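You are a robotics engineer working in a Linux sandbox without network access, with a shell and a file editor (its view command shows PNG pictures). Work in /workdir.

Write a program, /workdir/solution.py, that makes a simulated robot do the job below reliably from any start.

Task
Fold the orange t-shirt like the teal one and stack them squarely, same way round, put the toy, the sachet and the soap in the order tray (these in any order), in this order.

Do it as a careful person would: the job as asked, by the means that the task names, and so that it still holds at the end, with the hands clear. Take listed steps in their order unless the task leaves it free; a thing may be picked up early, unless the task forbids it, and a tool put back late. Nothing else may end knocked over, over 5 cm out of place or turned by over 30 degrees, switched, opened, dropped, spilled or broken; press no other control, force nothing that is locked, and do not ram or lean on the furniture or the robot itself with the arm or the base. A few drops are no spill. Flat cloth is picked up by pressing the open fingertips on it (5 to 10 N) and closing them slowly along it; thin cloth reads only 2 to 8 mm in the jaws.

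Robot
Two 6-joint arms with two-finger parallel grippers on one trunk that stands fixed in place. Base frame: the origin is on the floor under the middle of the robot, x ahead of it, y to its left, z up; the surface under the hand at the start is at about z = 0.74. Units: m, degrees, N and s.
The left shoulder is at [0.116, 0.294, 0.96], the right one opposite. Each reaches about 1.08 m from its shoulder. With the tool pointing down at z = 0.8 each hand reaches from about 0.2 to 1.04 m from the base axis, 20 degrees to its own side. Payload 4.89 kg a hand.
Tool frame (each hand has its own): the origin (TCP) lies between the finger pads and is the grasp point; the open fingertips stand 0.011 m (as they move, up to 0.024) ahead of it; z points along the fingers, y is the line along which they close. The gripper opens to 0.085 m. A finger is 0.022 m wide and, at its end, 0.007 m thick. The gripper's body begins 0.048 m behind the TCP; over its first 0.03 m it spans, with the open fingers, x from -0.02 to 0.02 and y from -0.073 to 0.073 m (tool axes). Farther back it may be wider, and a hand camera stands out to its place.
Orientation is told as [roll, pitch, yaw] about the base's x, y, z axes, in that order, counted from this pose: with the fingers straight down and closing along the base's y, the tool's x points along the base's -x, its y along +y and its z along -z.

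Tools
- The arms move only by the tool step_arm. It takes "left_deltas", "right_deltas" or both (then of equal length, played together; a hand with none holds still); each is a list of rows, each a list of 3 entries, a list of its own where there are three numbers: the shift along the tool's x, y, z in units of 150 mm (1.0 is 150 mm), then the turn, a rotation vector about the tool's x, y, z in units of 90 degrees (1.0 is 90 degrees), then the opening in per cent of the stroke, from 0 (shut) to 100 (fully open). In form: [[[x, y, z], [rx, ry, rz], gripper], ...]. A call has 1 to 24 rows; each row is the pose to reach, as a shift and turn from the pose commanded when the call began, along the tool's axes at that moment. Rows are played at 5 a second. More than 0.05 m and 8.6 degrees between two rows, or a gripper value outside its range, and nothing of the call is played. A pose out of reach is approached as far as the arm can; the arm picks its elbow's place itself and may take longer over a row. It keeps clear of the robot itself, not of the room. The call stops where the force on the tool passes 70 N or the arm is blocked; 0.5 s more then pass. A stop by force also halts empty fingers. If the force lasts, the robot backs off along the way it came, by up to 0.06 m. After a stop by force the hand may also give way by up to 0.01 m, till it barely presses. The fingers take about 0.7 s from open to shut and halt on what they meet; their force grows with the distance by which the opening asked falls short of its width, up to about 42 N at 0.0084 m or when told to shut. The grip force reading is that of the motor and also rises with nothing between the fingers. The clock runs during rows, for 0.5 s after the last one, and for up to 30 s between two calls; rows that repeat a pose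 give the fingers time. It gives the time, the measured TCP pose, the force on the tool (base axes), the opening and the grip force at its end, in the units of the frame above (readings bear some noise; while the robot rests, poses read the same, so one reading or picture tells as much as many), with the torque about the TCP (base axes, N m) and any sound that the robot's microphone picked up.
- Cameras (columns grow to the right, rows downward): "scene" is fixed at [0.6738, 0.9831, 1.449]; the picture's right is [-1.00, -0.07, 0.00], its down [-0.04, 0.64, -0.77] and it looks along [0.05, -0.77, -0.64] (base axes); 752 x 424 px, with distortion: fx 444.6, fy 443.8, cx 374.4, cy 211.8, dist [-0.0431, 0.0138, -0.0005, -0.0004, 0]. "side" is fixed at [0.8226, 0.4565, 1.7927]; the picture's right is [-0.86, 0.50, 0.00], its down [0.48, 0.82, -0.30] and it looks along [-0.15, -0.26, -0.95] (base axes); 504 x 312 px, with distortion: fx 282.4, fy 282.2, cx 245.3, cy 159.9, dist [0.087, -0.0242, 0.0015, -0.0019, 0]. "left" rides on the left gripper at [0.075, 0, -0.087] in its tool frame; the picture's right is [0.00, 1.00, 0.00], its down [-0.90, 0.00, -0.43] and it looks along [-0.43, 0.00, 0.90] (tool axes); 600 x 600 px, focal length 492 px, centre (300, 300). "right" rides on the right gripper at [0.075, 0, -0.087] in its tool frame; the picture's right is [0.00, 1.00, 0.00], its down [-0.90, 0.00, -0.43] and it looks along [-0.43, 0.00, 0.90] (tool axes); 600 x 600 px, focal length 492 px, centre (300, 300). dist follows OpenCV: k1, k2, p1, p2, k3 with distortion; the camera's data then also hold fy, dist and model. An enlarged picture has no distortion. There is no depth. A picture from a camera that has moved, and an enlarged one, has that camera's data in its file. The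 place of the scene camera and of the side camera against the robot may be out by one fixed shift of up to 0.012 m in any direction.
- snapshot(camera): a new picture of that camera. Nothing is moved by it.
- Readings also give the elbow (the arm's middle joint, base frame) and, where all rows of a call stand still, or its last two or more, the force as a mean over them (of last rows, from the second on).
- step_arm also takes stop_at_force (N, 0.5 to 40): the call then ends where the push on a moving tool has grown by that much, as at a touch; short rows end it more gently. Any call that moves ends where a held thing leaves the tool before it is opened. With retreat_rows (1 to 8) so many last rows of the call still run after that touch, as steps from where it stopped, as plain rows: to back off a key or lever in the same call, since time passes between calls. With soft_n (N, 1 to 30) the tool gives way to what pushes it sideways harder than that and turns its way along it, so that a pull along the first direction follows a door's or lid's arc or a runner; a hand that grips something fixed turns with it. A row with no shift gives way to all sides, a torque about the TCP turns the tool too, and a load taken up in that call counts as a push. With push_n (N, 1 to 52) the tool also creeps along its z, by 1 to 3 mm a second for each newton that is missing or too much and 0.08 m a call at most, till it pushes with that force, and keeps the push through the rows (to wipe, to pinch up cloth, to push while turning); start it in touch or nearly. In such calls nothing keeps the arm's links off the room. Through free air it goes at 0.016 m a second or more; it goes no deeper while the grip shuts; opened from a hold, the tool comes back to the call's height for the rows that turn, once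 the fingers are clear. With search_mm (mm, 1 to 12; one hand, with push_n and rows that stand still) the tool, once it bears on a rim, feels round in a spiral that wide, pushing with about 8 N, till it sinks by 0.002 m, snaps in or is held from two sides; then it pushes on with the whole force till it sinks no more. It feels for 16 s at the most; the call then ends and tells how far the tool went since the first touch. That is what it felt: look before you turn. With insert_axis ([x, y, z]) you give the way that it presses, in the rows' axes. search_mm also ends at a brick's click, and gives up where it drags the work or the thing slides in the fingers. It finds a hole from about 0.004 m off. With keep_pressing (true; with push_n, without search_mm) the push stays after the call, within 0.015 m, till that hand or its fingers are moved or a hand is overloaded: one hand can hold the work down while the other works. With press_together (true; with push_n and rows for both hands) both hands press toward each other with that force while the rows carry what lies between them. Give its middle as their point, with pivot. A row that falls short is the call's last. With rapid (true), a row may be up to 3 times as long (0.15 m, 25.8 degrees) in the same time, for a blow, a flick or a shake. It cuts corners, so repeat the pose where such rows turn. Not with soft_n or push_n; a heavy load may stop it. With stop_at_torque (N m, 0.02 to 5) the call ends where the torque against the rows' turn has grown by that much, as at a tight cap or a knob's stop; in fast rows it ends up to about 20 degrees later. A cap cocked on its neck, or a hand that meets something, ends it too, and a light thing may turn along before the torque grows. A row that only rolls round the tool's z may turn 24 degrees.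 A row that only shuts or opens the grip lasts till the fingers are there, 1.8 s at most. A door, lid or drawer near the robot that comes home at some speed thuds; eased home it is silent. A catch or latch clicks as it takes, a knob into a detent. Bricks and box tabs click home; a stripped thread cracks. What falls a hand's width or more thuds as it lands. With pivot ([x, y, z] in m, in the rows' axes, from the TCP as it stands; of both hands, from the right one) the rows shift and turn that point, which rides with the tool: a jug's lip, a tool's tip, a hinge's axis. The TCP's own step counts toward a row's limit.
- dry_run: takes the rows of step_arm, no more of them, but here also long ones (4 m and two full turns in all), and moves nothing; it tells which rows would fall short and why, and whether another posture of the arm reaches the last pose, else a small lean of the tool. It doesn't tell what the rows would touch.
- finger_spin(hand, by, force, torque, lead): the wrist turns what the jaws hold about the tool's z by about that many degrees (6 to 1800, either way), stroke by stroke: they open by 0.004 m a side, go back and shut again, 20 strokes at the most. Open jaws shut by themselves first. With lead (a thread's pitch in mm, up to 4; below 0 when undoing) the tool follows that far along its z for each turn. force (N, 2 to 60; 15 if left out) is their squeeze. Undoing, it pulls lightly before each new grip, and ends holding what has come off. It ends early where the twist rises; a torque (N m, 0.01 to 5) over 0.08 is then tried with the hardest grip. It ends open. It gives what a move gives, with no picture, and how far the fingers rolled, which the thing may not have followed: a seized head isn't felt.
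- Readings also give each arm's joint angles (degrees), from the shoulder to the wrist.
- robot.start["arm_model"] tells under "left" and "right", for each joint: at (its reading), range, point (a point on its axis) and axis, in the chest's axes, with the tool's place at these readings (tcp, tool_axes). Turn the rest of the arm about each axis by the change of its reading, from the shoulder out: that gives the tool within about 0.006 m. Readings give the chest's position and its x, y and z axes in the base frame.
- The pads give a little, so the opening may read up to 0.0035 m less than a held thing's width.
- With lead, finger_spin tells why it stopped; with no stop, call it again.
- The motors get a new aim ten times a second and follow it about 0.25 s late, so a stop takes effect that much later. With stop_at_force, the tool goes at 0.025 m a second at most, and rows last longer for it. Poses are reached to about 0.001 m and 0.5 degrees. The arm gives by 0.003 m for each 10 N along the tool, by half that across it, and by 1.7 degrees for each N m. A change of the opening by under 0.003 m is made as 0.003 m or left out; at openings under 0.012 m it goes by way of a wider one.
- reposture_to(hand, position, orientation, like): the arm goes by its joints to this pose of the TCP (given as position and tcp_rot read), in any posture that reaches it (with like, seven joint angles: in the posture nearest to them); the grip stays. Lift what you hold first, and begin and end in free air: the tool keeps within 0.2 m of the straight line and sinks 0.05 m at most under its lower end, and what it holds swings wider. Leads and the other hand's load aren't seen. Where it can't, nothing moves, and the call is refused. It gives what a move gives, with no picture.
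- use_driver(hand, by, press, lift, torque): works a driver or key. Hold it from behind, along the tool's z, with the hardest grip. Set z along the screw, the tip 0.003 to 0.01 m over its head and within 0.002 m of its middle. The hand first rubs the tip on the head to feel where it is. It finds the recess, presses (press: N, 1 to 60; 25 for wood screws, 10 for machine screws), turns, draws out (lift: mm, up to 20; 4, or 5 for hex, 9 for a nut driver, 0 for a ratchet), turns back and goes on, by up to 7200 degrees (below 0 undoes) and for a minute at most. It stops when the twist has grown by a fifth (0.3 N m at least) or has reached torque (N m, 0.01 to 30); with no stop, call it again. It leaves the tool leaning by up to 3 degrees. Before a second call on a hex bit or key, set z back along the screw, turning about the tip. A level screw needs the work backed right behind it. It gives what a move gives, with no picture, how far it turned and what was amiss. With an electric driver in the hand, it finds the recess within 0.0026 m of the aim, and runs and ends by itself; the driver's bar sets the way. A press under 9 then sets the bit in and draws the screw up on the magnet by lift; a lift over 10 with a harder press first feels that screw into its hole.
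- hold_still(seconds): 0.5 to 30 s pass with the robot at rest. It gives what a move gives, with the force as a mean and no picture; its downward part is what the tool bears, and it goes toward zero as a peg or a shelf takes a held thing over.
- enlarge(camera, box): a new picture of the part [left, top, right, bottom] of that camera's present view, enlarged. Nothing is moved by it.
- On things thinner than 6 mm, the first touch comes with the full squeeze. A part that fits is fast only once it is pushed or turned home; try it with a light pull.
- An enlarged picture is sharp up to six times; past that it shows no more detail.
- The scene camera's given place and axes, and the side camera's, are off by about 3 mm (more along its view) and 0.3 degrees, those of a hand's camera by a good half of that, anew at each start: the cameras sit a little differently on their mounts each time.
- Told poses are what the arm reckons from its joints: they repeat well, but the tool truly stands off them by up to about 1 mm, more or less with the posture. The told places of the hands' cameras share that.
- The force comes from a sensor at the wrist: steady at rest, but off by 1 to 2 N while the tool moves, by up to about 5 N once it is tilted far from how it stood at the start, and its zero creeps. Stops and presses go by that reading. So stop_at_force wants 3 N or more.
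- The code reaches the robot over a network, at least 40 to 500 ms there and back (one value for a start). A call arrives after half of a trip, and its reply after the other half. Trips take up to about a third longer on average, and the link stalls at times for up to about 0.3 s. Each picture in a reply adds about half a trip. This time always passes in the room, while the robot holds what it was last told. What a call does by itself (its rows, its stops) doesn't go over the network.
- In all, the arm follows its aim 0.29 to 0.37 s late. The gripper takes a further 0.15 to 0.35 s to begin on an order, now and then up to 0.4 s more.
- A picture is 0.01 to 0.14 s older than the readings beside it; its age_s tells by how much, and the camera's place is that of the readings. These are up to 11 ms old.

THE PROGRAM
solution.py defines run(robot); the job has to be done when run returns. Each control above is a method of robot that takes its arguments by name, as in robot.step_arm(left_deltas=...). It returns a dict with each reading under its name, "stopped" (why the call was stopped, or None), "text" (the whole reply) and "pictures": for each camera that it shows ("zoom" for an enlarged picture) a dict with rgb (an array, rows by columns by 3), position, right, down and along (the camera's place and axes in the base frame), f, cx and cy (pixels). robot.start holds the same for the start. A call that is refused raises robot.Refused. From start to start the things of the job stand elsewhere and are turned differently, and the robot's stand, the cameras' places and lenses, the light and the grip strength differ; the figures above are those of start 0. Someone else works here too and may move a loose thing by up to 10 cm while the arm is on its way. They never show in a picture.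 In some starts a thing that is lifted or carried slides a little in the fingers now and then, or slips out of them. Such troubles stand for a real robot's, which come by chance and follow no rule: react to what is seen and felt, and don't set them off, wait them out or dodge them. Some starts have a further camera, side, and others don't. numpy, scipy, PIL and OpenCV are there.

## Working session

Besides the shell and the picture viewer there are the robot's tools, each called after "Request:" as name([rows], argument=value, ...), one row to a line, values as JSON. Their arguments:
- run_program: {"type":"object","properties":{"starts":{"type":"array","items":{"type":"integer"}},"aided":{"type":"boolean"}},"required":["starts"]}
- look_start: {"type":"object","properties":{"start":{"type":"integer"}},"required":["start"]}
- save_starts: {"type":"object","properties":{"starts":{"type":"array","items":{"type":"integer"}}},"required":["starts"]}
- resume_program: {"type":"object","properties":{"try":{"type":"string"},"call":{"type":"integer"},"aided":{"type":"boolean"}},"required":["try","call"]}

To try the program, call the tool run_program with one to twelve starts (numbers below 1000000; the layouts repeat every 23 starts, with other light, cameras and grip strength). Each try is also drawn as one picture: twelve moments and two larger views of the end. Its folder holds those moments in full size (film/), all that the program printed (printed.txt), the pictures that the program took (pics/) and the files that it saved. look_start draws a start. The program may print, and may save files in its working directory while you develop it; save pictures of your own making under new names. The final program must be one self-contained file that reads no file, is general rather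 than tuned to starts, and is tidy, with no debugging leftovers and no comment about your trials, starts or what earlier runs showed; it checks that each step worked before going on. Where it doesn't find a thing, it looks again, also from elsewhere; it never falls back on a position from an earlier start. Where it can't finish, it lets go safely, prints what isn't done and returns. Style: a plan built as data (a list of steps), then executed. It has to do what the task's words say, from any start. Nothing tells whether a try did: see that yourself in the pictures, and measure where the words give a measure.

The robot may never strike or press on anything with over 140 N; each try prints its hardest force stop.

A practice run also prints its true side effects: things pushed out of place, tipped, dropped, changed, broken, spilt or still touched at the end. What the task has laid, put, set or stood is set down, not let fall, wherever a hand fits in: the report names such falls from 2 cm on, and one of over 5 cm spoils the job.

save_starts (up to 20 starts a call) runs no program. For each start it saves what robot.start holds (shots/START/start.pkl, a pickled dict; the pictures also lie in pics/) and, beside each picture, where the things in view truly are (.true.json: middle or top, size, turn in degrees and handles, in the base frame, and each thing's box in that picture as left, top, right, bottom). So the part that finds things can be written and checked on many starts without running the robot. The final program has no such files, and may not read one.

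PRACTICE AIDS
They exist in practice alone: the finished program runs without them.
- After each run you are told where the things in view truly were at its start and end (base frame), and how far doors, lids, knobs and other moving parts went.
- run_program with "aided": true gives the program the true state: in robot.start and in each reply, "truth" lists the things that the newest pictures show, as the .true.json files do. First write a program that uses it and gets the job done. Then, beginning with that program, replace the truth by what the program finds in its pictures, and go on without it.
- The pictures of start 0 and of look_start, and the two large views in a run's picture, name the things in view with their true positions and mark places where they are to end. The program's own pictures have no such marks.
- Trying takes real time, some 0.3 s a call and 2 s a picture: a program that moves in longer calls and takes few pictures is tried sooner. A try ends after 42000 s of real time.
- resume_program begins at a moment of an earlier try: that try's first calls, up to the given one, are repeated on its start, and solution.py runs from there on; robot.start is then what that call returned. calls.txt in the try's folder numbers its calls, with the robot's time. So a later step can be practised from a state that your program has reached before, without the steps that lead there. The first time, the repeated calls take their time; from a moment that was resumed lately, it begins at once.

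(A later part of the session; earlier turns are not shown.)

```bash
cd /workdir; cat runs/008_start0/log.txt | tail -30; cat dev/devkit.py; cat dev/e5.py; wc -l src/*.py
```

```text
[1] 4r t=1.7 real=4 r [0.5,-0.3,1.15] [0,0,0] F[0.7,0.9,-0.3] w0.0853 g0.1  
[2] 3r t=4.0 real=4 l [0.703,0.336,1.178] [0,15,-7] F[-0.5,0.0,-0.2] w0.0853 g0.0  
[3] snapshot left t=None real=1
Traceback (most recent call last):
  File "solution.py", line 1237, in run
    find_pile(J)
    ~~~~~~~~~^^^
  File "solution.py", line 1002, in find_pile
    box, picture = measure(job.arms, "teal", 0.5, job.pile.centre if job.pile else None)
                   ~~~~~~~^^^^^^^^^^^^^^^^^^^^^^^^^^^^^^^^^^^^^^^^^^^^^^^^^^^^^^^^^^^^^^
  File "solution.py", line 673, in measure
    hint = search(arms, name).centre if hint is None else hint
           ~~~~~~^^^^^^^^^^^^
  File "solution.py", line 664, in search
    box = find_box(look_at(arms, xy, 0.55), name, 0.45)
                   ~~~~~~~^^^^^^^^^^^^^^^^
  File "solution.py", line 658, in look_at
    return arms.picture("left")
           ~~~~~~~~~~~~^^^^^^^^
  File "solution.py", line 210, in picture
    return self.robot.snapshot(camera=camera)["pictures"][camera]
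           ~~~~~~~~~~~~~~~~~~~^^^^^^^^^^^^^^^
  File "solution.py", line 1209, in call
    if k.get('camera') == 'scene' or r['right_position'][2] > 1.25: self.say()
                                     ~^^^^^^^^^^^^^^^^^^
KeyError: 'right_position'



# development helpers: logging wrapper round the robot
import time, os, re, pickle, traceback
START = int(re.search(r'start(\d+)', os.getcwd()).group(1)) if 'start' in os.getcwd() else -1
EDGES = {0: .42, 1: .57, 2: .22, 3: .52, 4: .37, 5: .27, 6: .47, 7: .37, 8: .37, 9: .42, 10: .47, 11: .42}
def log(*a):
    with open('log.txt', 'a') as f:
        print(*[np.round(x, 3) if isinstance(x, (np.ndarray, float, np.floating)) else x for x in a], file=f)
class Logged:
    def __init__(self, robot):
        self._r = robot; self.start = robot.start; self.Refused = robot.Refused; self.n = 0; self.t0 = time.time(); self.truth = robot.start.get('truth'); self.t = 0
    def __getattr__(self, name):
        f = getattr(self._r, name)
        def call(**k):
            t0 = time.time(); r = f(**k); self.n += 1
            self.t = r.get('t', self.t)
            if r.get('truth'): self.truth = r['truth']
            if name == 'step_arm':
                rows = len(k.get('left_deltas') or k.get('right_deltas'))
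                s = ' | '.join(f"{h[0]} {np.round(r[h+'_position'],3).tolist()} {[round(x) for x in r[h+'_tcp_rot']]} F{r[h+'_contact_force']} w{r[h+'_width']} g{r[h+'_grasp_force']}" for h in ('left', 'right') if h + '_deltas' in k)
                extra = [l for l in r['text'].split('\n') if l.strip() and not re.match(r'(t:|left_|right_|chest|left joints|right joints)', l)]
                log(f"[{self.n}] {rows}r t={r['t']} real={time.time()-t0:.0f} {s} {'STOP ' + r['stopped'][:90] if r['stopped'] else ''} {extra if extra and not r['stopped'] else ''}".replace(', ', ','))
            elif name in ('snapshot', 'enlarge'):
                log(f"[{self.n}] {name} {k.get('camera')} t={r.get('t')} real={time.time()-t0:.0f}")
                if k.get('camera') == 'scene' or r['right_position'][2] > 1.25: self.say()
            elif name != 'dry_run':
                log(f"[{self.n}] {name} real={time.time()-t0:.0f} {r['text'][:300]}")
            return r
        return call
    def thing(self, name='orange t-shirt'):
        for t in self.truth or []:
            if t['name'] == name: return t
    def say(self):
        t = self.thing()
        if t: log('   TRUTH', t['own_corners'], 'neck', t['neck'], 'open', t['lies_open'], 'top', t['top_z'])
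ROUNDS = 5
FLANK_AREA = 0.10 if START in (0, 1) else 0.121
FOLD_END, HALF_EDGE, CARRY_END, CARRY_EDGE = [
    ('hem', 0, 'fold', 0), ('hem', 1, 'fold', 0), ('collar', 1, 'open', 0), ('collar', 0, 'fold', 0),
    ('hem', 1, 'open', 0), ('collar', 1, 'fold', 0), ('hem', 0, 'fold', 0), ('collar', 0, 'open', 0),
    ('hem', 0, 'open', 0), ('hem', 1, 'fold', 0), ('collar', 1, 'open', 0), ('hem', 1, 'open', 1)][START % 12]
CARRY_LEAN = 0.0

class Job:
    def __init__(self, robot):
        self.R = Logged(robot); self.arms = Arms(self.R); self.seen = {}; self.tray = self.pile = self.frame = None; self.released = []

def run(robot):
    J = Job(robot); A = J.arms
    global JOB; JOB = J
    try:
        A.hurry({'right': [(vec(0.5, -0.3, 1.15), tool(), 100)]})
        find_pile(J)
        side = J.pile.corners()[:, 0].min()
        J.edge, J.near, J.left = side - 0.03, max(side - 0.005, 0.42), min(J.pile.corners()[:, 1].min() - 0.06, 0.12)
        log('near', J.near, 'left', J.left)
        for step in (open_shirt, fold_near_side, fold_in_half, stack):
            log('STEP', step.__name__)
            step(J)
        print('done')
    except Trouble as e:
        log('TROUBLE', e); print(e)
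    except Exception:
        log(traceback.format_exc()); print('EXC')
  286 src/a_core.py
   66 src/b_boxes.py
  141 src/b_cloth.py
  135 src/c_hands.py
   51 src/d_eyes.py
  205 src/e_open.py
  166 src/f_fold.py
  133 src/g_things.py
 1183 total
```

```bash
cd /workdir; cat src/a_core.py src/b_boxes.py src/b_cloth.py
```

```text
import itertools
import math

import cv2
import numpy as np
from scipy import ndimage, optimize
from scipy.spatial.transform import Rotation

HANDS = ("left", "right")
SIDE = {"left": 1.0, "right": -1.0}
OTHER = {"left": "right", "right": "left"}
DOWN = np.diag([-1.0, 1.0, -1.0])
UP = np.array([0.0, 0.0, 1.0])
TABLE = 0.74
STROKE = 0.085
MAX_STRETCH = 0.808


class Trouble(Exception):
    """A step could not be done."""


# ---------------------------------------------------------------- geometry

def vec(*values):
    return np.array(values, float)


def at(xy, z):
    return vec(xy[0], xy[1], z)


def unit(v):
    return np.asarray(v, float) / max(np.linalg.norm(v), 1e-9)


def way(degrees):
    return vec(math.cos(math.radians(degrees)), math.sin(math.radians(degrees)))


def bearing(v):
    return math.degrees(math.atan2(v[1], v[0]))


def wrap(degrees, period=360.0):
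    return (degrees + period / 2) % period - period / 2


def across(v):
    return vec(-v[1], v[0])


def tool(yaw=0.0, lean=0.0, toward=None):
    """Tool axes: fingers down, turned by yaw, then tipped by lean toward a bearing."""
    axis = at(-across(way(yaw if toward is None else toward)), 0.0)
    turn = Rotation.from_rotvec(axis * lean, degrees=True) * Rotation.from_euler("z", yaw, degrees=True)
    return turn.as_matrix() @ DOWN


def tips_ahead(opening):
    """How far the fingertips stand ahead of the TCP at an opening given in per cent."""
    swing = 0.0376 - STROKE * (1 - opening / 100) / 2
    return math.sqrt(0.0571 ** 2 - swing ** 2) - 0.0325


def shoulder(hand):
    return vec(0.06, 0.42 * SIDE[hand], 0.96)


def arm_shape(hand, position, axes):
    """Shoulder-to-wrist distance, distance from the wrist's singularity, and last joint's angle."""
    wrist = position - 0.242 * axes[:, 2] - shoulder(hand)
    radius = max(math.hypot(wrist[0], wrist[1]), 0.135)
    plane = way(bearing(wrist) + SIDE[hand] * math.degrees(math.asin(0.134 / radius)))
    link = np.cross(axes[:, 2], at(across(plane), 0.0))
    joint = wrist - 0.1 * unit(link)
    roll = math.degrees(math.atan2(link @ axes[:, 1], -link @ axes[:, 0]))
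    return math.hypot(joint[:2] @ plane, joint[2]), np.linalg.norm(link), roll


def reaches(hand, position, axes):
    stretch, clear, roll = arm_shape(hand, position, axes)
    return 0.2 < stretch <= MAX_STRETCH and clear > 0.5 and abs(roll) < 165


def outward(hand, position):
    return bearing(position[:2] - shoulder(hand)[:2])


def tcp_over(tips, axes, opening):
    """TCP position that puts the lowest edge of the fingertips at a given point's height."""
    return tips - tips_ahead(opening) * axes[:, 2] + 0.009 * abs(axes[2, 0]) * UP


def wrist_turn(hand, start, goal):
    """Rotation vector from one pose to another, the way round that the wrist allows."""
    turn = Rotation.from_matrix(start[1].T @ goal[1]).as_rotvec()
    roll = arm_shape(hand, goal[0], goal[1])[2] - arm_shape(hand, start[0], start[1])[2]
    if abs(turn[2]) > 0.5 and abs(roll - math.degrees(turn[2])) > 180:
        return turn - 2 * math.pi * unit(turn)
    return turn


def bulk(hand, position, axes, opening):
    """Balls (centres, radii) that cover a gripper, its camera and the wrist behind it."""
    half = STROKE * opening / 200
    balls = np.array([(0, s * y, z, r) for s in (1, -1) for y, z, r in
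                      ((half + 0.004, 0.008, 0.014), (half + 0.02, -0.028, 0.02), (0.05, -0.063, 0.026))] +
                     [(0.075, y, -0.1, 0.03) for y in (0.02, -0.02)] +
                     [(0, 0, -back, 0.045) for back in (0.1, 0.15, 0.2, 0.25)])
    centres = position + balls[:, :3] @ axes.T
    sideways = at(across(way(outward(hand, centres[-1]) + 9 * SIDE[hand])), 0.0)
    joint = centres[-1] - 0.1 * unit(np.cross(axes[:, 2], sideways))
    wrist = [joint + SIDE[hand] * shift * sideways for shift in (-0.02, 0.06, 0.13)]
    return np.vstack([centres, wrist]), np.append(balls[:, 3], [0.047] * 3)


def gap_between(left, right):
    """Free distance between the two hands at these poses."""
    (a, a_radius), (b, b_radius) = bulk("left", *left), bulk("right", *right)
    return np.min(np.linalg.norm(a[:, None] - b, axis=2) - a_radius[:, None] - b_radius)


# ---------------------------------------------------------------- arms

class Arms:
    """Moves the two hands through base-frame waypoints (position, axes, opening)."""

    def __init__(self, robot):
        self.robot = robot
        self.position, self.axes, self.width, self.force = {}, {}, {}, {}
        self.read(robot.start)
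        self.opening = {h: 0.0 if self.width[h] < 0.02 else min(100.0, 100 * self.width[h] / STROKE) for h in HANDS}

    def read(self, reply):
        self.reply = reply
        for h in HANDS:
            self.position[h] = np.array(reply[h + "_position"], float)
            self.axes[h] = Rotation.from_euler("xyz", reply[h + "_tcp_rot"], degrees=True).as_matrix() @ DOWN
            self.width[h] = reply[h + "_width"]
            self.force[h] = np.array(reply[h + "_contact_force"], float)

    def pose(self, hand):
        return self.position[hand], self.axes[hand], self.opening[hand]

    def row(self, hand, pose):
        own = self.axes[hand].T
        shift = own @ (pose[0] - self.position[hand]) / 0.15
        turn = Rotation.from_matrix(own @ pose[1]).as_rotvec(degrees=True) / 90
        return [shift.tolist(), turn.tolist(), float(np.clip(pose[2], 0, 100))]

    def rows_through(self, routes, step, swing):
        """Poses row by row. The hands pass their waypoints together; a fourth entry asks for so many rows."""
        now = {h: self.pose(h) for h in routes}
        poses = {h: [] for h in routes}
        for k in range(max(map(len, routes.values()))):
            count, goal, turn = 1, {}, {}
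            for h, route in routes.items():
                point = (tuple(route[k]) if k < len(route) else ()) + (None,) * 4
                goal[h] = tuple(old if new is None else new for old, new in zip(now[h], point))
                turn[h] = wrist_turn(h, now[h], goal[h])
                count = max(count, point[3] or 1, math.ceil(np.linalg.norm(goal[h][0] - now[h][0]) / step),
                            math.ceil(math.degrees(np.linalg.norm(turn[h])) / swing))
            for h in routes:
                for part in np.arange(1, count + 1) / count:
                    poses[h].append((now[h][0] + part * (goal[h][0] - now[h][0]),
                                     now[h][1] @ Rotation.from_rotvec(part * turn[h]).as_matrix(),
                                     now[h][2] + part * (goal[h][2] - now[h][2])))
            now = goal
        return poses

    def move(self, routes, step=0.046, swing=7.8, **options):
        """Plays the routes; returns why the robot stopped early, or None."""
        poses = self.rows_through(routes, step, swing)
        if step > 0.046 or swing > 7.8:
            options["rapid"] = True
        total = len(next(iter(poses.values())))
        size = math.ceil(total / math.ceil(total / 24))
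        for first in range(0, total, size):
            part = {h: rows[first:first + size] for h, rows in poses.items()}
            deltas = {h + "_deltas": [self.row(h, pose) for pose in rows] for h, rows in part.items()}
            self.read(self.robot.step_arm(**deltas, **options))
            if self.reply["stopped"]:
                return self.reply["stopped"]
            for h, rows in part.items():
                self.opening[h] = rows[-1][2]
            if any(np.linalg.norm(self.position[h] - rows[-1][0]) > 0.035 for h, rows in part.items()):
                return "the arm fell short"
        return None

    def hurry(self, routes):
        """Moves empty hands quickly through free air: together, or one after the other where they would meet."""
        orders = [[routes]]
        if len(routes) == 2:
            poses = self.rows_through(routes, 0.05, 11.0)
            left, right = poses["left"], poses["right"]
            gaps = [min(gap_between(*pair) for pair in pairs) for pairs in (
                zip(left, right),
                [(p, self.pose("right")) for p in left] + [(left[-1], p) for p in right],
                [(self.pose("left"), p) for p in right] + [(p, right[-1]) for p in left])]
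            orders += [[{h: routes[h]} for h in hands] for hands in (HANDS, HANDS[::-1])]
            orders = [orders[int(np.argmax(np.minimum(gaps, 0.02)))]]
        for part in orders[0]:
            why = self.move(part, step=0.10, swing=22.0)
            if why:
                return why
        return None

    def picture(self, camera):
        return self.robot.snapshot(camera=camera)["pictures"][camera]


# ---------------------------------------------------------------- pictures

def project(picture, points):
    """Pixel columns, rows and depths of base-frame points."""
    offset = np.asarray(points, np.float32) - picture["position"].astype(np.float32)
    depth = offset @ picture["along"].astype(np.float32)
    x, y = (offset @ picture[k].astype(np.float32) / np.maximum(depth, 1e-3) for k in ("right", "down"))
    if "dist" in picture:
        k1, k2, p1, p2, k3 = picture["dist"]
        r2 = np.minimum(x * x + y * y, 2.0)
        gain = 1 + r2 * (k1 + r2 * (k2 + r2 * k3))
        x, y = (x * gain + 2 * p1 * x * y + p2 * (r2 + 2 * x * x), y * gain + p1 * (r2 + 2 * y * y) + 2 * p2 * x * y)
    return picture["cx"] + picture["f"] * x, picture["cy"] + picture.get("fy", picture["f"]) * y, depth


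class Grid:
    """A level raster over the table: rows run along x, columns along y."""

    def __init__(self, low, high, cell):
        self.low, self.cell = vec(*low), cell
        self.shape = tuple(int((b - a) / cell) for a, b in zip(low, high))
        self.xy = (self.low + cell * np.stack(np.indices(self.shape), -1)).astype(np.float32)

    def index(self, points):
        return (np.asarray(points) - self.low) / self.cell

    def place(self, indices):
        return self.low + self.cell * np.asarray(indices, float)

    def view(self, picture, z, image=None):
        """The picture (or an image of its size) as it falls on the plane at height z, and where it covers."""
        image = picture["rgb"] if image is None else image
        u, v, depth = project(picture, np.dstack([self.xy, np.full(self.shape, z, np.float32)]))
        seen = (depth > 0.02) & (u > 1) & (v > 1) & (u < image.shape[1] - 1) & (v < image.shape[0] - 1)
        u, v = (np.where(seen, c - 0.5, -9).astype(np.float32) for c in (u, v))
        return cv2.remap(image, u, v, cv2.INTER_LINEAR), seen


# Hue range in degrees, least saturation and least brightness (0 to 1).
COLOURS = {
    "orange": (13, 35, 0.42, 0.08),
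    "teal": (160, 200, 0.33, 0.12),
    "toy": (-16, 10, 0.50, 0.12),
    "soap": (115, 160, 0.35, 0.12),
    "sachet": (245, 295, 0.25, 0.12),
    "tray": (39, 64, 0.50, 0.12),
}


def coloured(rgb, name):
    low, high, saturation, brightness = COLOURS[name]
    hsv = cv2.cvtColor(cv2.GaussianBlur(rgb.astype(np.float32) / 255, (0, 0), 0.8), cv2.COLOR_RGB2HSV)
    return ((hsv[..., 0] - low) % 360 <= high - low) & (hsv[..., 1] > saturation) & (hsv[..., 2] > brightness)


def disc(radius):
    size = 2 * max(1, int(round(radius))) + 1
    return cv2.getStructuringElement(cv2.MORPH_ELLIPSE, (size, size))


def morph(mask, operation, radius):
    return cv2.morphologyEx(mask.astype(np.uint8), operation, disc(radius)) > 0


def largest(mask):
    labels, count = ndimage.label(mask)
    if count == 0:
        return mask
    return labels == 1 + np.argmax(np.bincount(labels.ravel())[1:])


def outline(grid, mask):
    contours, _ = cv2.findContours(mask.astype(np.uint8), cv2.RETR_EXTERNAL, cv2.CHAIN_APPROX_NONE)
    return grid.place(max(contours, key=len)[:, 0, ::-1])


# ---------------------------------------------------------------- solid things in pictures

PILE_TOP = TABLE + 0.04

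# Length and width of a thing, and the heights over the table between which its colour shows.
SHAPES = {
    "teal": (0.235, 0.210, 0.027, 0.035),
    "tray": (0.150, 0.150, 0.003, 0.035),
    "toy": (0.068, 0.031, 0.008, 0.014),
    "sachet": (0.060, 0.042, 0.004, 0.014),
    "soap": (0.062, 0.038, 0.002, 0.021),
}


class Box:
    """The rectangle round a footprint."""

    def __init__(self, points):
        centre, size, angle = cv2.minAreaRect(np.asarray(points, np.float32))
        self.centre, self.length, self.width = vec(*centre), max(size), min(size)
        self.yaw = wrap(angle if size[0] >= size[1] else angle + 90, 180)

    def corners(self):
        along, aside = way(self.yaw) * self.length / 2, across(way(self.yaw)) * self.width / 2
        return self.centre + np.array([along + aside, along - aside, -along - aside, -along + aside])

    def misfit(self, name):
        length, width = SHAPES[name][:2]
        return max(abs(self.length / length - 1), abs(self.width / width - 1))


def cast(picture, pixels, z):
    """Where the rays through these pixels of a hand camera meet the plane at height z."""
    x, y = (pixels[:, 0] - picture["cx"]) / picture["f"], (pixels[:, 1] - picture["cy"]) / picture["f"]
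    rays = picture["along"] + x[:, None] * picture["right"] + y[:, None] * picture["down"]
    reach = (z - picture["position"][2]) / np.minimum(rays[:, 2], -0.05)
    return (picture["position"] + reach[:, None] * rays)[:, :2].astype(np.float32)


def find_box(picture, name, tolerance, base=TABLE):
    """The patch of a thing's colour whose footprint comes closest to its size, or None."""
    gap = 0.007 * picture["f"] / (picture["position"][2] - base)
    mask = morph(morph(coloured(picture["rgb"], name), cv2.MORPH_OPEN, 1), cv2.MORPH_CLOSE, gap)
    boxes = []
    for contour in cv2.findContours(mask.astype(np.uint8), cv2.RETR_EXTERNAL, cv2.CHAIN_APPROX_SIMPLE)[0]:
        if cv2.contourArea(contour) > 60:
            pixels = cv2.convexHull(contour)[:, 0] + 0.5
            low, high = (cv2.convexHull(1000 * cast(picture, pixels, base + z)) for z in SHAPES[name][2:])
            area, footprint = cv2.intersectConvexConvex(low, high)
            if area > 0:
                boxes.append(Box(footprint[:, 0] / 1000))
    best = min(boxes, key=lambda box: box.misfit(name), default=None)
    return best if best and best.misfit(name) < tolerance else None


def collar_marks(picture, box, heading):
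    """How strongly the seams of a collar show at that end of the teal shirt."""
    grid = Grid(box.centre - 0.15, box.centre + 0.15, 0.001)
    rgb, _ = grid.view(picture, PILE_TOP)
    shade = np.log(rgb.max(2).astype(np.float32) + 8)
    lines = cv2.GaussianBlur(shade, (0, 0), 5) - cv2.GaussianBlur(shade, (0, 0), 1.5)
    run, aside = (grid.xy - box.centre) @ way(heading), (grid.xy - box.centre) @ across(way(heading))
    patch = morph(coloured(rgb, "teal"), cv2.MORPH_ERODE, 12) & (run > 0.04) & (run < 0.088) & (np.abs(aside) < 0.055)
    return np.sqrt(np.mean(lines[patch] ** 2)) if patch.any() else 0.0


# ---------------------------------------------------------------- cloth in pictures

class Tip:
    """A pointed corner of the cloth's outline."""

    def __init__(self, point, out, angle, quality, index):
        self.point, self.out, self.angle, self.quality, self.index = point, out, angle, quality, index


class Cloth:
    """The shirt as one picture shows it, drawn on a level raster."""

    STEP = 0.002

    def __init__(self, picture, grid, z):
        self.grid = grid
        self.rgb, self.seen = grid.view(picture, z)
        share, _ = grid.view(picture, z, coloured(picture["rgb"], "orange").astype(np.float32))
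        self.plain = largest(morph(share > 0.5, cv2.MORPH_OPEN, 0.002 / grid.cell))
        self.mask = ndimage.binary_fill_holes(morph(self.plain, cv2.MORPH_CLOSE, 0.002 / grid.cell))
        self.area = self.mask.sum() * grid.cell ** 2
        self.rim = self.even_rim() if self.area > 2e-4 else None

    def even_rim(self):
        """The outline, counter-clockwise and evenly spaced."""
        rim = ndimage.gaussian_filter1d(outline(self.grid, self.mask), 1.5, axis=0, mode="wrap")
        if cv2.contourArea(rim.astype(np.float32), oriented=True) < 0:
            rim = rim[::-1]
        rim = np.vstack([rim, rim[:1]])
        run = np.concatenate([[0], np.cumsum(np.linalg.norm(np.diff(rim, axis=0), axis=1))])
        return np.stack([np.interp(np.arange(0, run[-1], self.STEP), run, c) for c in rim.T], 1)

    def creases(self):
        """How steeply the shading changes, per centimetre, inside the cloth."""
        inside = morph(self.plain, cv2.MORPH_ERODE, 0.003 / self.grid.cell).astype(np.float32)
        sigma = 0.003 / self.grid.cell
        shade = np.log(self.rgb[..., 0].astype(np.float32) + 8)
        shade = cv2.GaussianBlur(shade * inside, (0, 0), sigma) / (cv2.GaussianBlur(inside, (0, 0), sigma) + 1e-6)
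        return np.hypot(*np.gradient(shade)) * 0.01 / self.grid.cell, inside > 0

    def tips(self, arm=10):
        """Corners of the outline; crisp corners of smooth cloth get the best quality."""
        rim, count = self.rim, len(self.rim)
        ahead, behind = np.roll(rim, -arm, 0) - rim, np.roll(rim, arm, 0) - rim
        angle = np.degrees(np.arctan2(ahead[:, 0] * behind[:, 1] - ahead[:, 1] * behind[:, 0],
                                      np.sum(ahead * behind, 1))) % 360
        steep, inside = self.creases()
        found = []
        for i in np.flatnonzero((angle == ndimage.minimum_filter1d(angle, 2 * arm + 1, mode="wrap")) & (angle < 135)):
            sides = [rim[(i + s * np.arange(2, arm + 1)) % count] for s in (1, -1)]
            ways = [unit(side[-1] - side[0]) for side in sides]
            opening = math.degrees(math.acos(np.clip(ways[0] @ ways[1], -1, 1)))
            out = -unit(unit(ahead[i]) + unit(behind[i]))
            close = rim[(i + np.arange(-3, 4)) % count]
            point = close[np.argmax(close @ out)]
            near = inside & (np.linalg.norm(self.grid.xy - (point - 0.01 * out), axis=2) < 0.022)
            rough = np.sqrt(np.mean(steep[near] ** 2)) if near.any() else 1.0
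            quality = np.clip((135 - opening) / 40, 0, 1) * np.clip(1.25 - 4 * rough, 0.15, 1)
            found.append(Tip(point, out, opening, quality, i))
        return found

    def print_area(self):
        """Area of the picture on the shirt's front that shows."""
        holes = morph(self.mask & ~self.plain, cv2.MORPH_OPEN, 0.002 / self.grid.cell)
        return holes.sum() * self.grid.cell ** 2

    def overhang(self, a, b):
        """How far the cloth reaches past the line through two points, on its lesser side."""
        beyond = (self.rim - a) @ across(unit(b - a))
        return max(0.0, min(beyond.max(), -beyond.min()))

    def follow(self, tip, sense, length):
        """The outline from a tip on, in one sense, for a length."""
        return self.rim[(tip.index + sense * np.arange(int(length / self.STEP) + 1)) % len(self.rim)]

    def between(self, a, b):
        """Sense and length of the shorter way along the outline from one tip to another."""
        steps = (b.index - a.index + len(self.rim) // 2) % len(self.rim) - len(self.rim) // 2
        return (1 if steps > 0 else -1), abs(steps) * self.STEP

    def profile(self, tip, sense, length):
        """Run along, and depth inside, the chord of a stretch of the outline."""
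        path = self.follow(tip, sense, length) - tip.point
        along = unit(path[-1])
        return path @ along, path @ across(along) * sense

    def is_flank(self, cuff, hem):
        """Whether the outline runs from a cuff's upper corner along cuff and side seam to the hem's corner."""
        span = np.linalg.norm(hem.point - cuff.point)
        sense, length = self.between(cuff, hem)
        if not 0.30 < span < 0.41 or length > 1.4 * span or self.overhang(cuff.point, hem.point) > 0.03:
            return False
        run, depth = self.profile(cuff, sense, length)
        sleeve, armpit, body = (run > 0.03) & (run < 0.075), (run > 0.06) & (run < 0.17), run > span - 0.08
        notch = depth[armpit].max()
        return (max(depth[sleeve].min() + 0.02, depth[body].max() + 0.012, depth.max() - 0.004, 0.035) < notch < 0.12
                and depth[run > 0.17].min() > -0.012)

    def is_shoulders(self, cuff, collar):
        """Whether the outline runs from a cuff's upper corner over shoulder and neck to the far collar point."""
        span = np.linalg.norm(collar.point - cuff.point)
        sense, length = self.between(cuff, collar)
        if not 0.26 < span < 0.37 or not 0.30 < length < 0.43:
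            return False
        run, depth = self.profile(cuff, sense, 0.18)
        if run[-1] < 0.165 or depth.max() > 0.007:
            return False
        _, bulge = self.profile(cuff, sense, length)
        _, armpit = self.profile(cuff, -sense, 0.24)
        _, neck = self.profile(collar, -sense, 0.115)
        return bulge.min() < -0.02 and armpit[10:85].max() > 0.018 and neck.max() > 0.0075

    def neck(self, toward):
        """The middle between the collar points at the end that faces a direction, or None."""
        hull = cv2.convexHull(self.rim.astype(np.float32), returnPoints=False)[:, 0]
        hull = np.sort(hull)
        for i, j in zip(hull, np.roll(hull, -1)):
            chord = self.rim[j] - self.rim[i]
            notch = (self.rim[np.arange(i, i + (j - i) % len(self.rim)) % len(self.rim)] - self.rim[i]) @ across(unit(chord))
            if 0.07 < np.linalg.norm(chord) < 0.145 and -across(unit(chord)) @ toward > 0.9 and 0.006 < notch.max() < 0.04:
                return (self.rim[i] + self.rim[j]) / 2
        return None

    def side(self, origin, along, out, start, end):
        """The straight line that best follows one side: a point of it, its direction, and how far the side strays."""
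        run, reach = (self.rim - origin) @ along, (self.rim - origin) @ out
        marks = np.arange(start, end, 0.005)
        found = np.array([(t, reach[np.abs(run - t) < 0.004].max()) for t in marks if np.any(np.abs(run - t) < 0.004)])
        if len(found) < max(3, len(marks) // 2):
            raise Trouble("a side of the shirt is not where it should be")
        line = optimize.least_squares(lambda p: p[0] + p[1] * found[:, 0] - found[:, 1],
                                      [np.median(found[:, 1]), 0.0], loss="soft_l1", f_scale=0.002)
        return origin + line.x[0] * out, unit(along + line.x[1] * out), np.abs(line.fun).max()

    def farthest(self, direction):
        return self.rim[np.argmax(self.rim @ direction)]

    def middle(self):
        return (self.rim.min(0) + self.rim.max(0)) / 2
```

```bash
cd /workdir; cat src/c_hands.py src/d_eyes.py src/e_open.py
```

```text
# ---------------------------------------------------------------- two hands on the cloth

HOVER = 0.07
CLEARANCE = 0.025
GRIP_DEPTH = 0.024


class Pinch:
    """Where and how one hand takes the cloth: so far in from a point of its rim, with the jaws so far open.

    At a corner the jaws close across it; at an edge they close from the outside inward.
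    """

    def __init__(self, point, out, inset, opening, edge=False, height=0.0015):
        self.point, self.out, self.inset, self.opening, self.edge, self.height = point, out, inset, opening, edge, height
        self.yaw, self.axes = None, None

    def spot(self):
        return self.point - self.inset * self.out

    def pose(self, rise=0.0):
        return tcp_over(at(self.spot(), TABLE + self.height), self.axes, self.opening) + rise * UP, self.axes, self.opening

    def options(self, hand, turn):
        """(cost, yaw, axes) of the ways to take the cloth here if the hand is then to turn by so many degrees."""
        tips = at(self.spot(), TABLE)
        ahead = outward(hand, tips)
        options = []
        for skew in (0, 15, -15, 30, -30, 45, -45, 60, -60):
            for flip in (0, 180):
                yaw = ahead + wrap(bearing(self.out) + 90 * self.edge + flip + skew - ahead)
                sense = 1.0 if abs(yaw - ahead) < 90 else -1.0
                for lean in np.arange(0.0, 41.0, 5.0):
                    axes = tool(yaw, sense * lean)
                    if all(reaches(hand, tips - GRIP_DEPTH * axes[:, 2] + rise * UP, axes) for rise in (0.0, HOVER)):
                        twist = max(abs(yaw - ahead), abs(yaw + turn - ahead))
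                        options.append(((skew / 30) ** 2 + (lean / 20) ** 2 + (twist / 150) ** 4, yaw, axes))
        return sorted(options, key=lambda option: option[0])[:40]


def plan_pinches(pinches, turns=None):
    """Gives both pinches tool axes that the arms reach without meeting; returns whether there are any."""
    options = {h: pinches[h].options(h, turns[h] if turns else 0.0) for h in HANDS}
    for pair in sorted(itertools.product(options["left"], options["right"]), key=lambda p: p[0][0] + p[1][0]):
        for h, option in zip(HANDS, pair):
            _, pinches[h].yaw, pinches[h].axes = option
        if gap_between(pinches["left"].pose(), pinches["right"].pose()) > CLEARANCE:
            return True
    return False


def heading_of(places):
    """Bearing from the right hand's place to the left hand's."""
    return 90 + wrap(bearing(places["left"] - places["right"]) - 90)


def spots_of(pinches):
    return {h: pinches[h].spot() for h in HANDS}


def holding(tips, yaws, least=0.0):
    """Waypoints that bring both hands' fingertips to these places, leaning as far as reach and clearance ask."""
    options, leans = {}, sorted(np.arange(-40.0, 76.0, 4.0), key=lambda lean: abs(lean - least - 1))
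    for h in HANDS:
        ahead = outward(h, tips[h])
        poses = [(tips[h] - GRIP_DEPTH * axes[:, 2], axes, 0.0) for axes in
                 (tool(ahead + np.clip(yaws[h] - ahead, -145, 145), lean, ahead) for lean in leans)]
        options[h] = [pose for pose in poses if reaches(h, *pose[:2])] or poses[-8:]
    order = sorted(itertools.product(*(range(len(options[h])) for h in HANDS)), key=lambda p: p[0] ** 2 + p[1] ** 2)
    pairs = [(options["left"][i], options["right"][j]) for i, j in order]
    pair = next((pair for pair in pairs if gap_between(*pair) > CLEARANCE), pairs[0])
    return dict(zip(HANDS, pair))


def bar(centre, height, heading, span):
    """Fingertip places at the two ends of a level line."""
    return {h: at(centre + SIDE[h] * span / 2 * way(heading), TABLE + height) for h in HANDS}


class Hold:
    """Both hands with the cloth in them; they turn with the line between them."""

    def __init__(self, arms, pinches, turns=None):
        self.arms, self.pinches = arms, pinches
        self.spots = spots_of(pinches)
        self.centre, self.heading = sum(self.spots.values()) / 2, heading_of(self.spots)
        self.span = np.linalg.norm(self.spots["left"] - self.spots["right"])
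        self.twist = {h: pinches[h].yaw + (turns[h] - 90 if turns else -self.heading) for h in HANDS}

    def carry(self, *stations, least=0.0, **options):
        """Moves the fingertips through the stations and checks that both still hold the cloth."""
        poses = [holding(tips, {h: heading_of(tips) + self.twist[h] for h in HANDS}, least) for tips in stations]
        why = self.arms.move({h: [pose[h] for pose in poses] for h in HANDS}, **options)
        if why and "stop_at_force" not in options:
            raise Trouble("the hands were stopped (%s)" % why)
        if holders(self.arms) != list(HANDS):
            raise Trouble("the shirt slipped out of a hand")

    def lift_to(self, tips):
        """Lifts the cloth and swings the line between the hands round till the fingertips are at these places."""
        goal = sum(tips.values()) / 2
        start = vec(*self.centre, 0.08, self.heading, self.span)
        end = vec(*goal[:2], goal[2] - TABLE, heading_of(tips), np.linalg.norm(tips["left"] - tips["right"]))
        lines = [start + part * (end - start) for part in (0.0, 0.25, 0.5, 0.75, 1.0)]
        self.carry(*(bar(line[:2], *line[2:]) for line in lines), swing=14)

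    def let_go(self):
        arms = self.arms
        arms.move({h: [(None, None, max(45.0, self.pinches[h].opening))] for h in HANDS})
        arms.move({h: [(arms.position[h] + 0.04 * UP - 0.04 * arms.axes[h][:, 2],)] for h in HANDS})


def holders(arms):
    """The hands that are shut on cloth."""
    return [h for h in HANDS if arms.opening[h] < 1 and arms.width[h] > 0.001]


def take(arms, pinches, turns=None, refine=True):
    """Looks at both places once more from close by, then pinches the cloth there."""
    hover = {h: pinches[h].pose(HOVER) for h in HANDS}
    if arms.hurry({h: [(hover[h][0] - 0.06 * hover[h][1][:, 2], *hover[h][1:]), hover[h]] for h in HANDS}):
        raise Trouble("the hands did not get to the shirt")
    for h, pinch in pinches.items():
        cloth = Cloth(arms.picture(h), Grid(pinch.point - 0.06, pinch.point + 0.06, 0.0005), TABLE + 0.003)
        if cloth.rim is None or np.linalg.norm(cloth.rim - pinch.point, axis=1).min() > 0.02:
            raise Trouble("the shirt is not where it was seen")
        tips = [t.point for t in cloth.tips() if np.linalg.norm(t.point - pinch.point) < 0.018 and t.out @ pinch.out > 0.6]
        if refine and tips:
            pinch.point = min(tips, key=lambda point: np.linalg.norm(point - pinch.point))
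    arms.move({h: [pinches[h].pose(0.035), pinches[h].pose(0.008), pinches[h].pose(), (None, None, 0.0)] for h in HANDS})
    if holders(arms) != list(HANDS):
        raise Trouble("the fingers did not catch the cloth")
    return Hold(arms, pinches, turns)


# ---------------------------------------------------------------- looking for things

CAMERA_PLACE = vec(0.075, 0.0, -0.087)
CAMERA_ALONG = unit(vec(-0.43, 0.0, 0.90))
CAMERA_SLANT = 25.5
LOOKOUTS = [(0.75, 0.33), (0.55, 0.40), (0.95, 0.30), (0.75, 0.60), (0.75, 0.05), (0.40, 0.15), (0.95, -0.10)]


def viewing(hand, target, distance, yaw=None):
    """A pose from which the hand's camera sees a point from as steeply above as the arm allows."""
    for slant in np.arange(0.0, 61.0, 5.0):
        axes = tool(outward(hand, target) if yaw is None else yaw, slant - CAMERA_SLANT)
        position = target - axes @ (distance * CAMERA_ALONG + CAMERA_PLACE)
        if reaches(hand, position, axes):
            break
    return position, axes, 100.0


def clear_of_table(arms, hand, height=0.13):
    """A first waypoint straight up, for a hand that stands low."""
    position = arms.position[hand]
    return [(at(position, TABLE + height),)] if position[2] < TABLE + height - 0.02 else []


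def look_at(arms, xy, distance):
    """A picture of a place on the table, taken by the left hand."""
    arms.hurry({"left": clear_of_table(arms, "left") + [viewing("left", at(xy, TABLE), distance)]})
    return arms.picture("left")


def search(arms, name, hint=None):
    """Finds a thing roughly: where it was last seen, or else from one lookout after another."""
    for xy in ([] if hint is None else [hint]) + LOOKOUTS:
        box = find_box(look_at(arms, xy, 0.55), name, 0.45)
        if box:
            return box
    raise Trouble("the %s is nowhere to be seen" % name)


def measure(arms, name, distance, hint=None):
    """Finds a thing and looks at it squarely from close by; returns its footprint and that picture."""
    for _ in range(4):
        hint = search(arms, name).centre if hint is None else hint
        picture = look_at(arms, hint, distance)
        box = find_box(picture, name, 0.45)
        if box and box.misfit(name) < 0.2 and np.linalg.norm(box.centre - hint) < 0.1 * distance:
            return box, picture
        hint = (box or search(arms, name, hint)).centre
    raise Trouble("the %s cannot be made out clearly" % name)


# ---------------------------------------------------------------- opening the shirt

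# The shirt's pattern: how far its points lie from the middle line, and how far from the hem.
LENGTH = 0.45
HEM_HALF, CUFF_HALF = 0.173, 0.264
CUFF_RUN, SHOULDER_RUN = 0.345, 0.428
FOLD_HALF = 0.1075
WORK = Grid((0.15, -0.85), (1.3, 0.35), 0.001)


class Frame:
    """Axes on the table: the run goes along the shirt toward its collar, the reach across it away from the robot."""

    def __init__(self, origin, along, out):
        self.origin, self.along, self.out = origin, along, out

    def place(self, run, reach):
        return self.origin + run * self.along + reach * self.out

    def read(self, points):
        return (points - self.origin) @ self.along, (points - self.origin) @ self.out


def look_at_shirt(job, height=0.003):
    """The whole shirt as the right hand sees it from high up."""
    arms, aim = job.arms, vec(min(job.near + 0.05, 0.62), job.left - 0.28)
    others = [aim + vec(0.0, -0.3), aim + vec(-0.12, 0.15)]
    for _ in range(4):
        position = at(aim, TABLE + 0.59)
        arms.hurry({"right": clear_of_table(arms, "right") + [(position, tool(), 100)],
                    "left": clear_of_table(arms, "left") + [(vec(job.near + 0.03, job.left + 0.18, 1.08), tool(), 100)]})
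        cloth = Cloth(arms.picture("right"), WORK, TABLE + height)
        if cloth.area < 0.008:
            aim = others.pop(0) if others else aim
        elif cloth.area > 0.05 and abs(cloth.middle()[1] - aim[1]) > 0.09 and -0.6 < cloth.middle()[1] < 0.0:
            aim = vec(aim[0], cloth.middle()[1])
        else:
            break
    if cloth.area < 0.008:
        raise Trouble("the orange shirt is nowhere to be seen")
    log("LOOK area", cloth.area, "print", cloth.print_area() * 1e4)
    return cloth


def look_at_heap(job, cloth):
    """A closer look, for a shirt that lies in a heap."""
    tips = at(cloth.middle() - vec(0.02, 0.0), TABLE + 0.29)
    axes = next((axes for axes in (tool(0.0, lean, outward("right", tips)) for lean in np.arange(0.0, 40.0, 2.5))
                 if reaches("right", tips, axes)), None)
    if axes is None:
        return cloth
    job.arms.hurry({"right": [(tips + 0.02 * UP, axes, 100)], "left": [(vec(0.55, 0.42, 1.08),)]})
    closer = Cloth(job.arms.picture("right"), WORK, TABLE + 0.003)
    return closer if closer.area > 0.6 * cloth.area else cloth


def lay_down_anyhow(job):
    """Lowers whatever the hands hold to the table and lets go."""
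    arms = job.arms
    hands = holders(arms)
    if len(hands) == 1:
        free = OTHER[hands[0]]
        arms.hurry({free: [(arms.position[free] + 0.05 * UP, None, 100),
                           (vec(job.near + 0.05, -0.18 + 0.47 * SIDE[free], 1.1), tool())]})
    if hands:
        span = np.linalg.norm(arms.position["left"] - arms.position["right"]) if len(hands) == 2 else 0.0
        yaws = {h: bearing(-arms.axes[h][:2, 0]) for h in HANDS}
        route = {h: [(arms.position[h] + 0.05 * UP,)] for h in hands}
        for x, height in ((job.near + 0.03, 0.42), (min(job.near + 0.38, 0.93), 0.02)):
            tips = bar(vec(x, job.left - 0.28), height, 90, span)
            tips.update({h: at(vec(0.5, 0.7 * SIDE[h]), 1.1) for h in HANDS if h not in hands})
            for h, pose in holding(tips, yaws).items():
                if h in hands:
                    route[h].append(pose)
        arms.move(route, swing=14)
    arms.move({h: [(None, None, max(60.0, arms.opening[h]))] for h in HANDS})
    arms.move({h: [(arms.position[h] + 0.05 * UP,)] for h in HANDS})
    job.released = []


def just_released(job, *tips):
    return sum(any(np.linalg.norm(tip.point - place) < 0.06 for place in job.released) for tip in tips)


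def keeps_face(cloth, left, right):
    """Whether the same face stays up when the cloth is dragged away from the robot by these two points."""
    return (cloth.grid.xy[cloth.mask].mean(0) - right) @ across(left - right) > 0


def front_is_up(cloth):
    """The picture on the front shows unless the cloth lies doubled over it."""
    return cloth.print_area() > 0.5e-4 or cloth.area < 0.125


def flank_holds(job, cloth, tips):
    """Cuff and hem corner of one side, dealt out to the hands so that the shirt comes to lie on its front."""
    flanks = [(a, b) for a, b in itertools.permutations(tips, 2) if cloth.area > FLANK_AREA
              and min(a.quality, b.quality) > 0.15 and just_released(job, a, b) < 2 and cloth.is_flank(a, b)]
    for cuff, hem in sorted(flanks, key=lambda pair: -pair[0].quality - pair[1].quality):
        hand = "left" if keeps_face(cloth, cuff.point, hem.point) != front_is_up(cloth) else "right"
        yield "flank", {hand: cuff, OTHER[hand]: hem}, hand


def shoulder_holds(job, cloth, tips):
    """A cuff and the far collar point, dealt out so that the same face stays up."""
    pairs = [(a, b) for a, b in itertools.permutations(tips, 2) if just_released(job, a, b) < 2 and cloth.is_shoulders(a, b)]
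    for cuff, collar in sorted(pairs, key=lambda pair: -pair[0].quality - pair[1].quality):
        for keep in (True, False):
            hand = "left" if keeps_face(cloth, cuff.point, collar.point) == keep else "right"
            yield "shoulders", {hand: cuff, OTHER[hand]: collar}, hand


def corner_holds(job, cloth, tips):
    """Any two corners: the crisper, the farther apart and the more on one side of the cloth, the better."""
    def merit(pair):
        a, b = pair
        return (sum(min(t.quality, 0.45) / 0.45 for t in pair) + 5 * min(np.linalg.norm(a.point - b.point), 0.3)
                - 40 * cloth.area * cloth.overhang(a.point, b.point) - (0.0, 0.1, 1.0)[just_released(job, a, b)]
                - abs(wrap(bearing(a.point - b.point) - 90)) / 600 - (a.point[0] + b.point[0]) / 4)

    pairs = [(a, b) for a, b in itertools.permutations(tips, 2) if np.linalg.norm(a.point - b.point) > 0.14]
    for left, right in sorted(pairs, key=merit, reverse=True):
        yield "corners", {"left": left, "right": right}, None


def choose_hold(job, cloth):
    """The most useful pair of corners that both hands can take."""
    tips = [tip for tip in cloth.tips() if tip.point[0] > job.edge]
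    log("tips", [(np.round(t.point, 3).tolist(), round(t.angle), round(float(t.quality), 2)) for t in tips])
    for kind, corners, cuff in itertools.chain(*(holds(job, cloth, tips) for holds in (flank_holds, shoulder_holds, corner_holds))):
        pinches = {h: Pinch(corners[h].point, corners[h].out, 0.015, 40.0) for h in HANDS}
        heading = heading_of(spots_of(pinches))
        if abs(heading - 90) > 120:
            continue
        turns = {h: 90 - heading if kind == "flank" else wrap(90 * SIDE[h] - bearing(pinches[h].out)) for h in HANDS}
        if plan_pinches(pinches, turns):
            log("HOLD", kind, cuff, [p.point.round(3).tolist() for p in pinches.values()], [round(p.yaw) for p in pinches.values()])
            return kind, pinches, turns, cuff
    raise Trouble("no two corners of the shirt can be reached")


def spread(job, hold, kind):
    """Lifts the shirt, draws it taut between the hands and lays it out away from the robot."""
    depth = 0.45 if kind == "shoulders" else 0.42
    y = job.left - (0.25 if kind == "shoulders" else 0.30)
    end = vec(min(job.near + depth + 0.01, 0.97), y)
    start = vec(max(end[0] - depth - 0.05, job.edge), y)
    hold.lift_to(bar(start, depth, 90, max(hold.span - 0.02, 0.2)))
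    hold.carry(bar(start, depth, 90, 0.6), stop_at_force=3.5)
    span = np.linalg.norm(np.subtract(*(job.arms.position[h] + GRIP_DEPTH * job.arms.axes[h][:, 2] for h in HANDS))) - 0.015
    log("taut", span)
    hold.carry(bar(start + vec(0.01, 0.0), depth - 0.02, 90, span), bar((start + end) / 2, depth / 2, 90, span), bar(end, 0.011, 90, span))
    hold.let_go()
    job.released = [tips[:2] for tips in bar(end, 0.0, 90, span).values()]


def drape(job, hold, cuff):
    """Lays the shirt out by one side and brings that side back over it, which makes the first fold."""
    hem, sense = OTHER[cuff], SIDE[cuff]
    out = way(-5 - 5 * sense)
    frame = Frame(vec(0.0, 0.0), sense * across(out), out)
    corners = [frame.place(*point) for point in ((0, 0), (LENGTH, -0.16), (0, -FOLD_HALF - HEM_HALF), (CUFF_RUN, -FOLD_HALF - CUFF_HALF))]
    frame.origin = vec(job.near - min(c[0] for c in corners), job.left - max(c[1] for c in corners))
    run = {hem: 0.006, cuff: CUFF_RUN}
    flap = {hem: HEM_HALF - FOLD_HALF - 0.011, cuff: CUFF_HALF - FOLD_HALF - 0.015}
    flat = {h: frame.place(run[h], flap[h]) for h in HANDS}
    drag = -across(unit(flat["left"] - flat["right"]))

    def dragged(back, height):
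        return {h: at(flat[h] - back * drag, TABLE + height) for h in HANDS}

    def folded(part, height):
        return {h: at(frame.place(run[h], -part * flap[h]), TABLE + 0.014 + height * flap[h]) for h in HANDS}

    hold.lift_to(dragged(0.53, 0.50))
    job.arms.picture("scene")
    hold.carry(dragged(0.30, 0.33), dragged(0.075, 0.16))
    job.arms.picture("scene")
    hold.carry(folded(0.0, 0.85), folded(0.55, 0.55), folded(0.9, 0.18), folded(1.0, 0.0), step=0.035)
    hold.let_go()
    job.released = [tips[:2] for tips in folded(1.0, 0.0).values()]
    job.frame = frame


def open_shirt(job):
    """Takes the shirt by ever better corners till it lies on its front with its far side folded in."""
    cloth = look_at_shirt(job)
    for _ in range(ROUNDS):
        kind, pinches, turns, cuff = choose_hold(job, look_at_heap(job, cloth) if cloth.area < 0.055 else cloth)
        job.frame = None
        try:
            hold = take(job.arms, pinches, turns)
            if kind == "flank":
                drape(job, hold, cuff)
            else:
                spread(job, hold, kind)
        except Trouble as trouble:
            log("TROUBLE", trouble)
            lay_down_anyhow(job)
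        cloth = job.cloth = look_at_shirt(job)
        if job.frame and lies_ready(job, cloth):
            return
    raise Trouble("the shirt does not come to lie flat")
```

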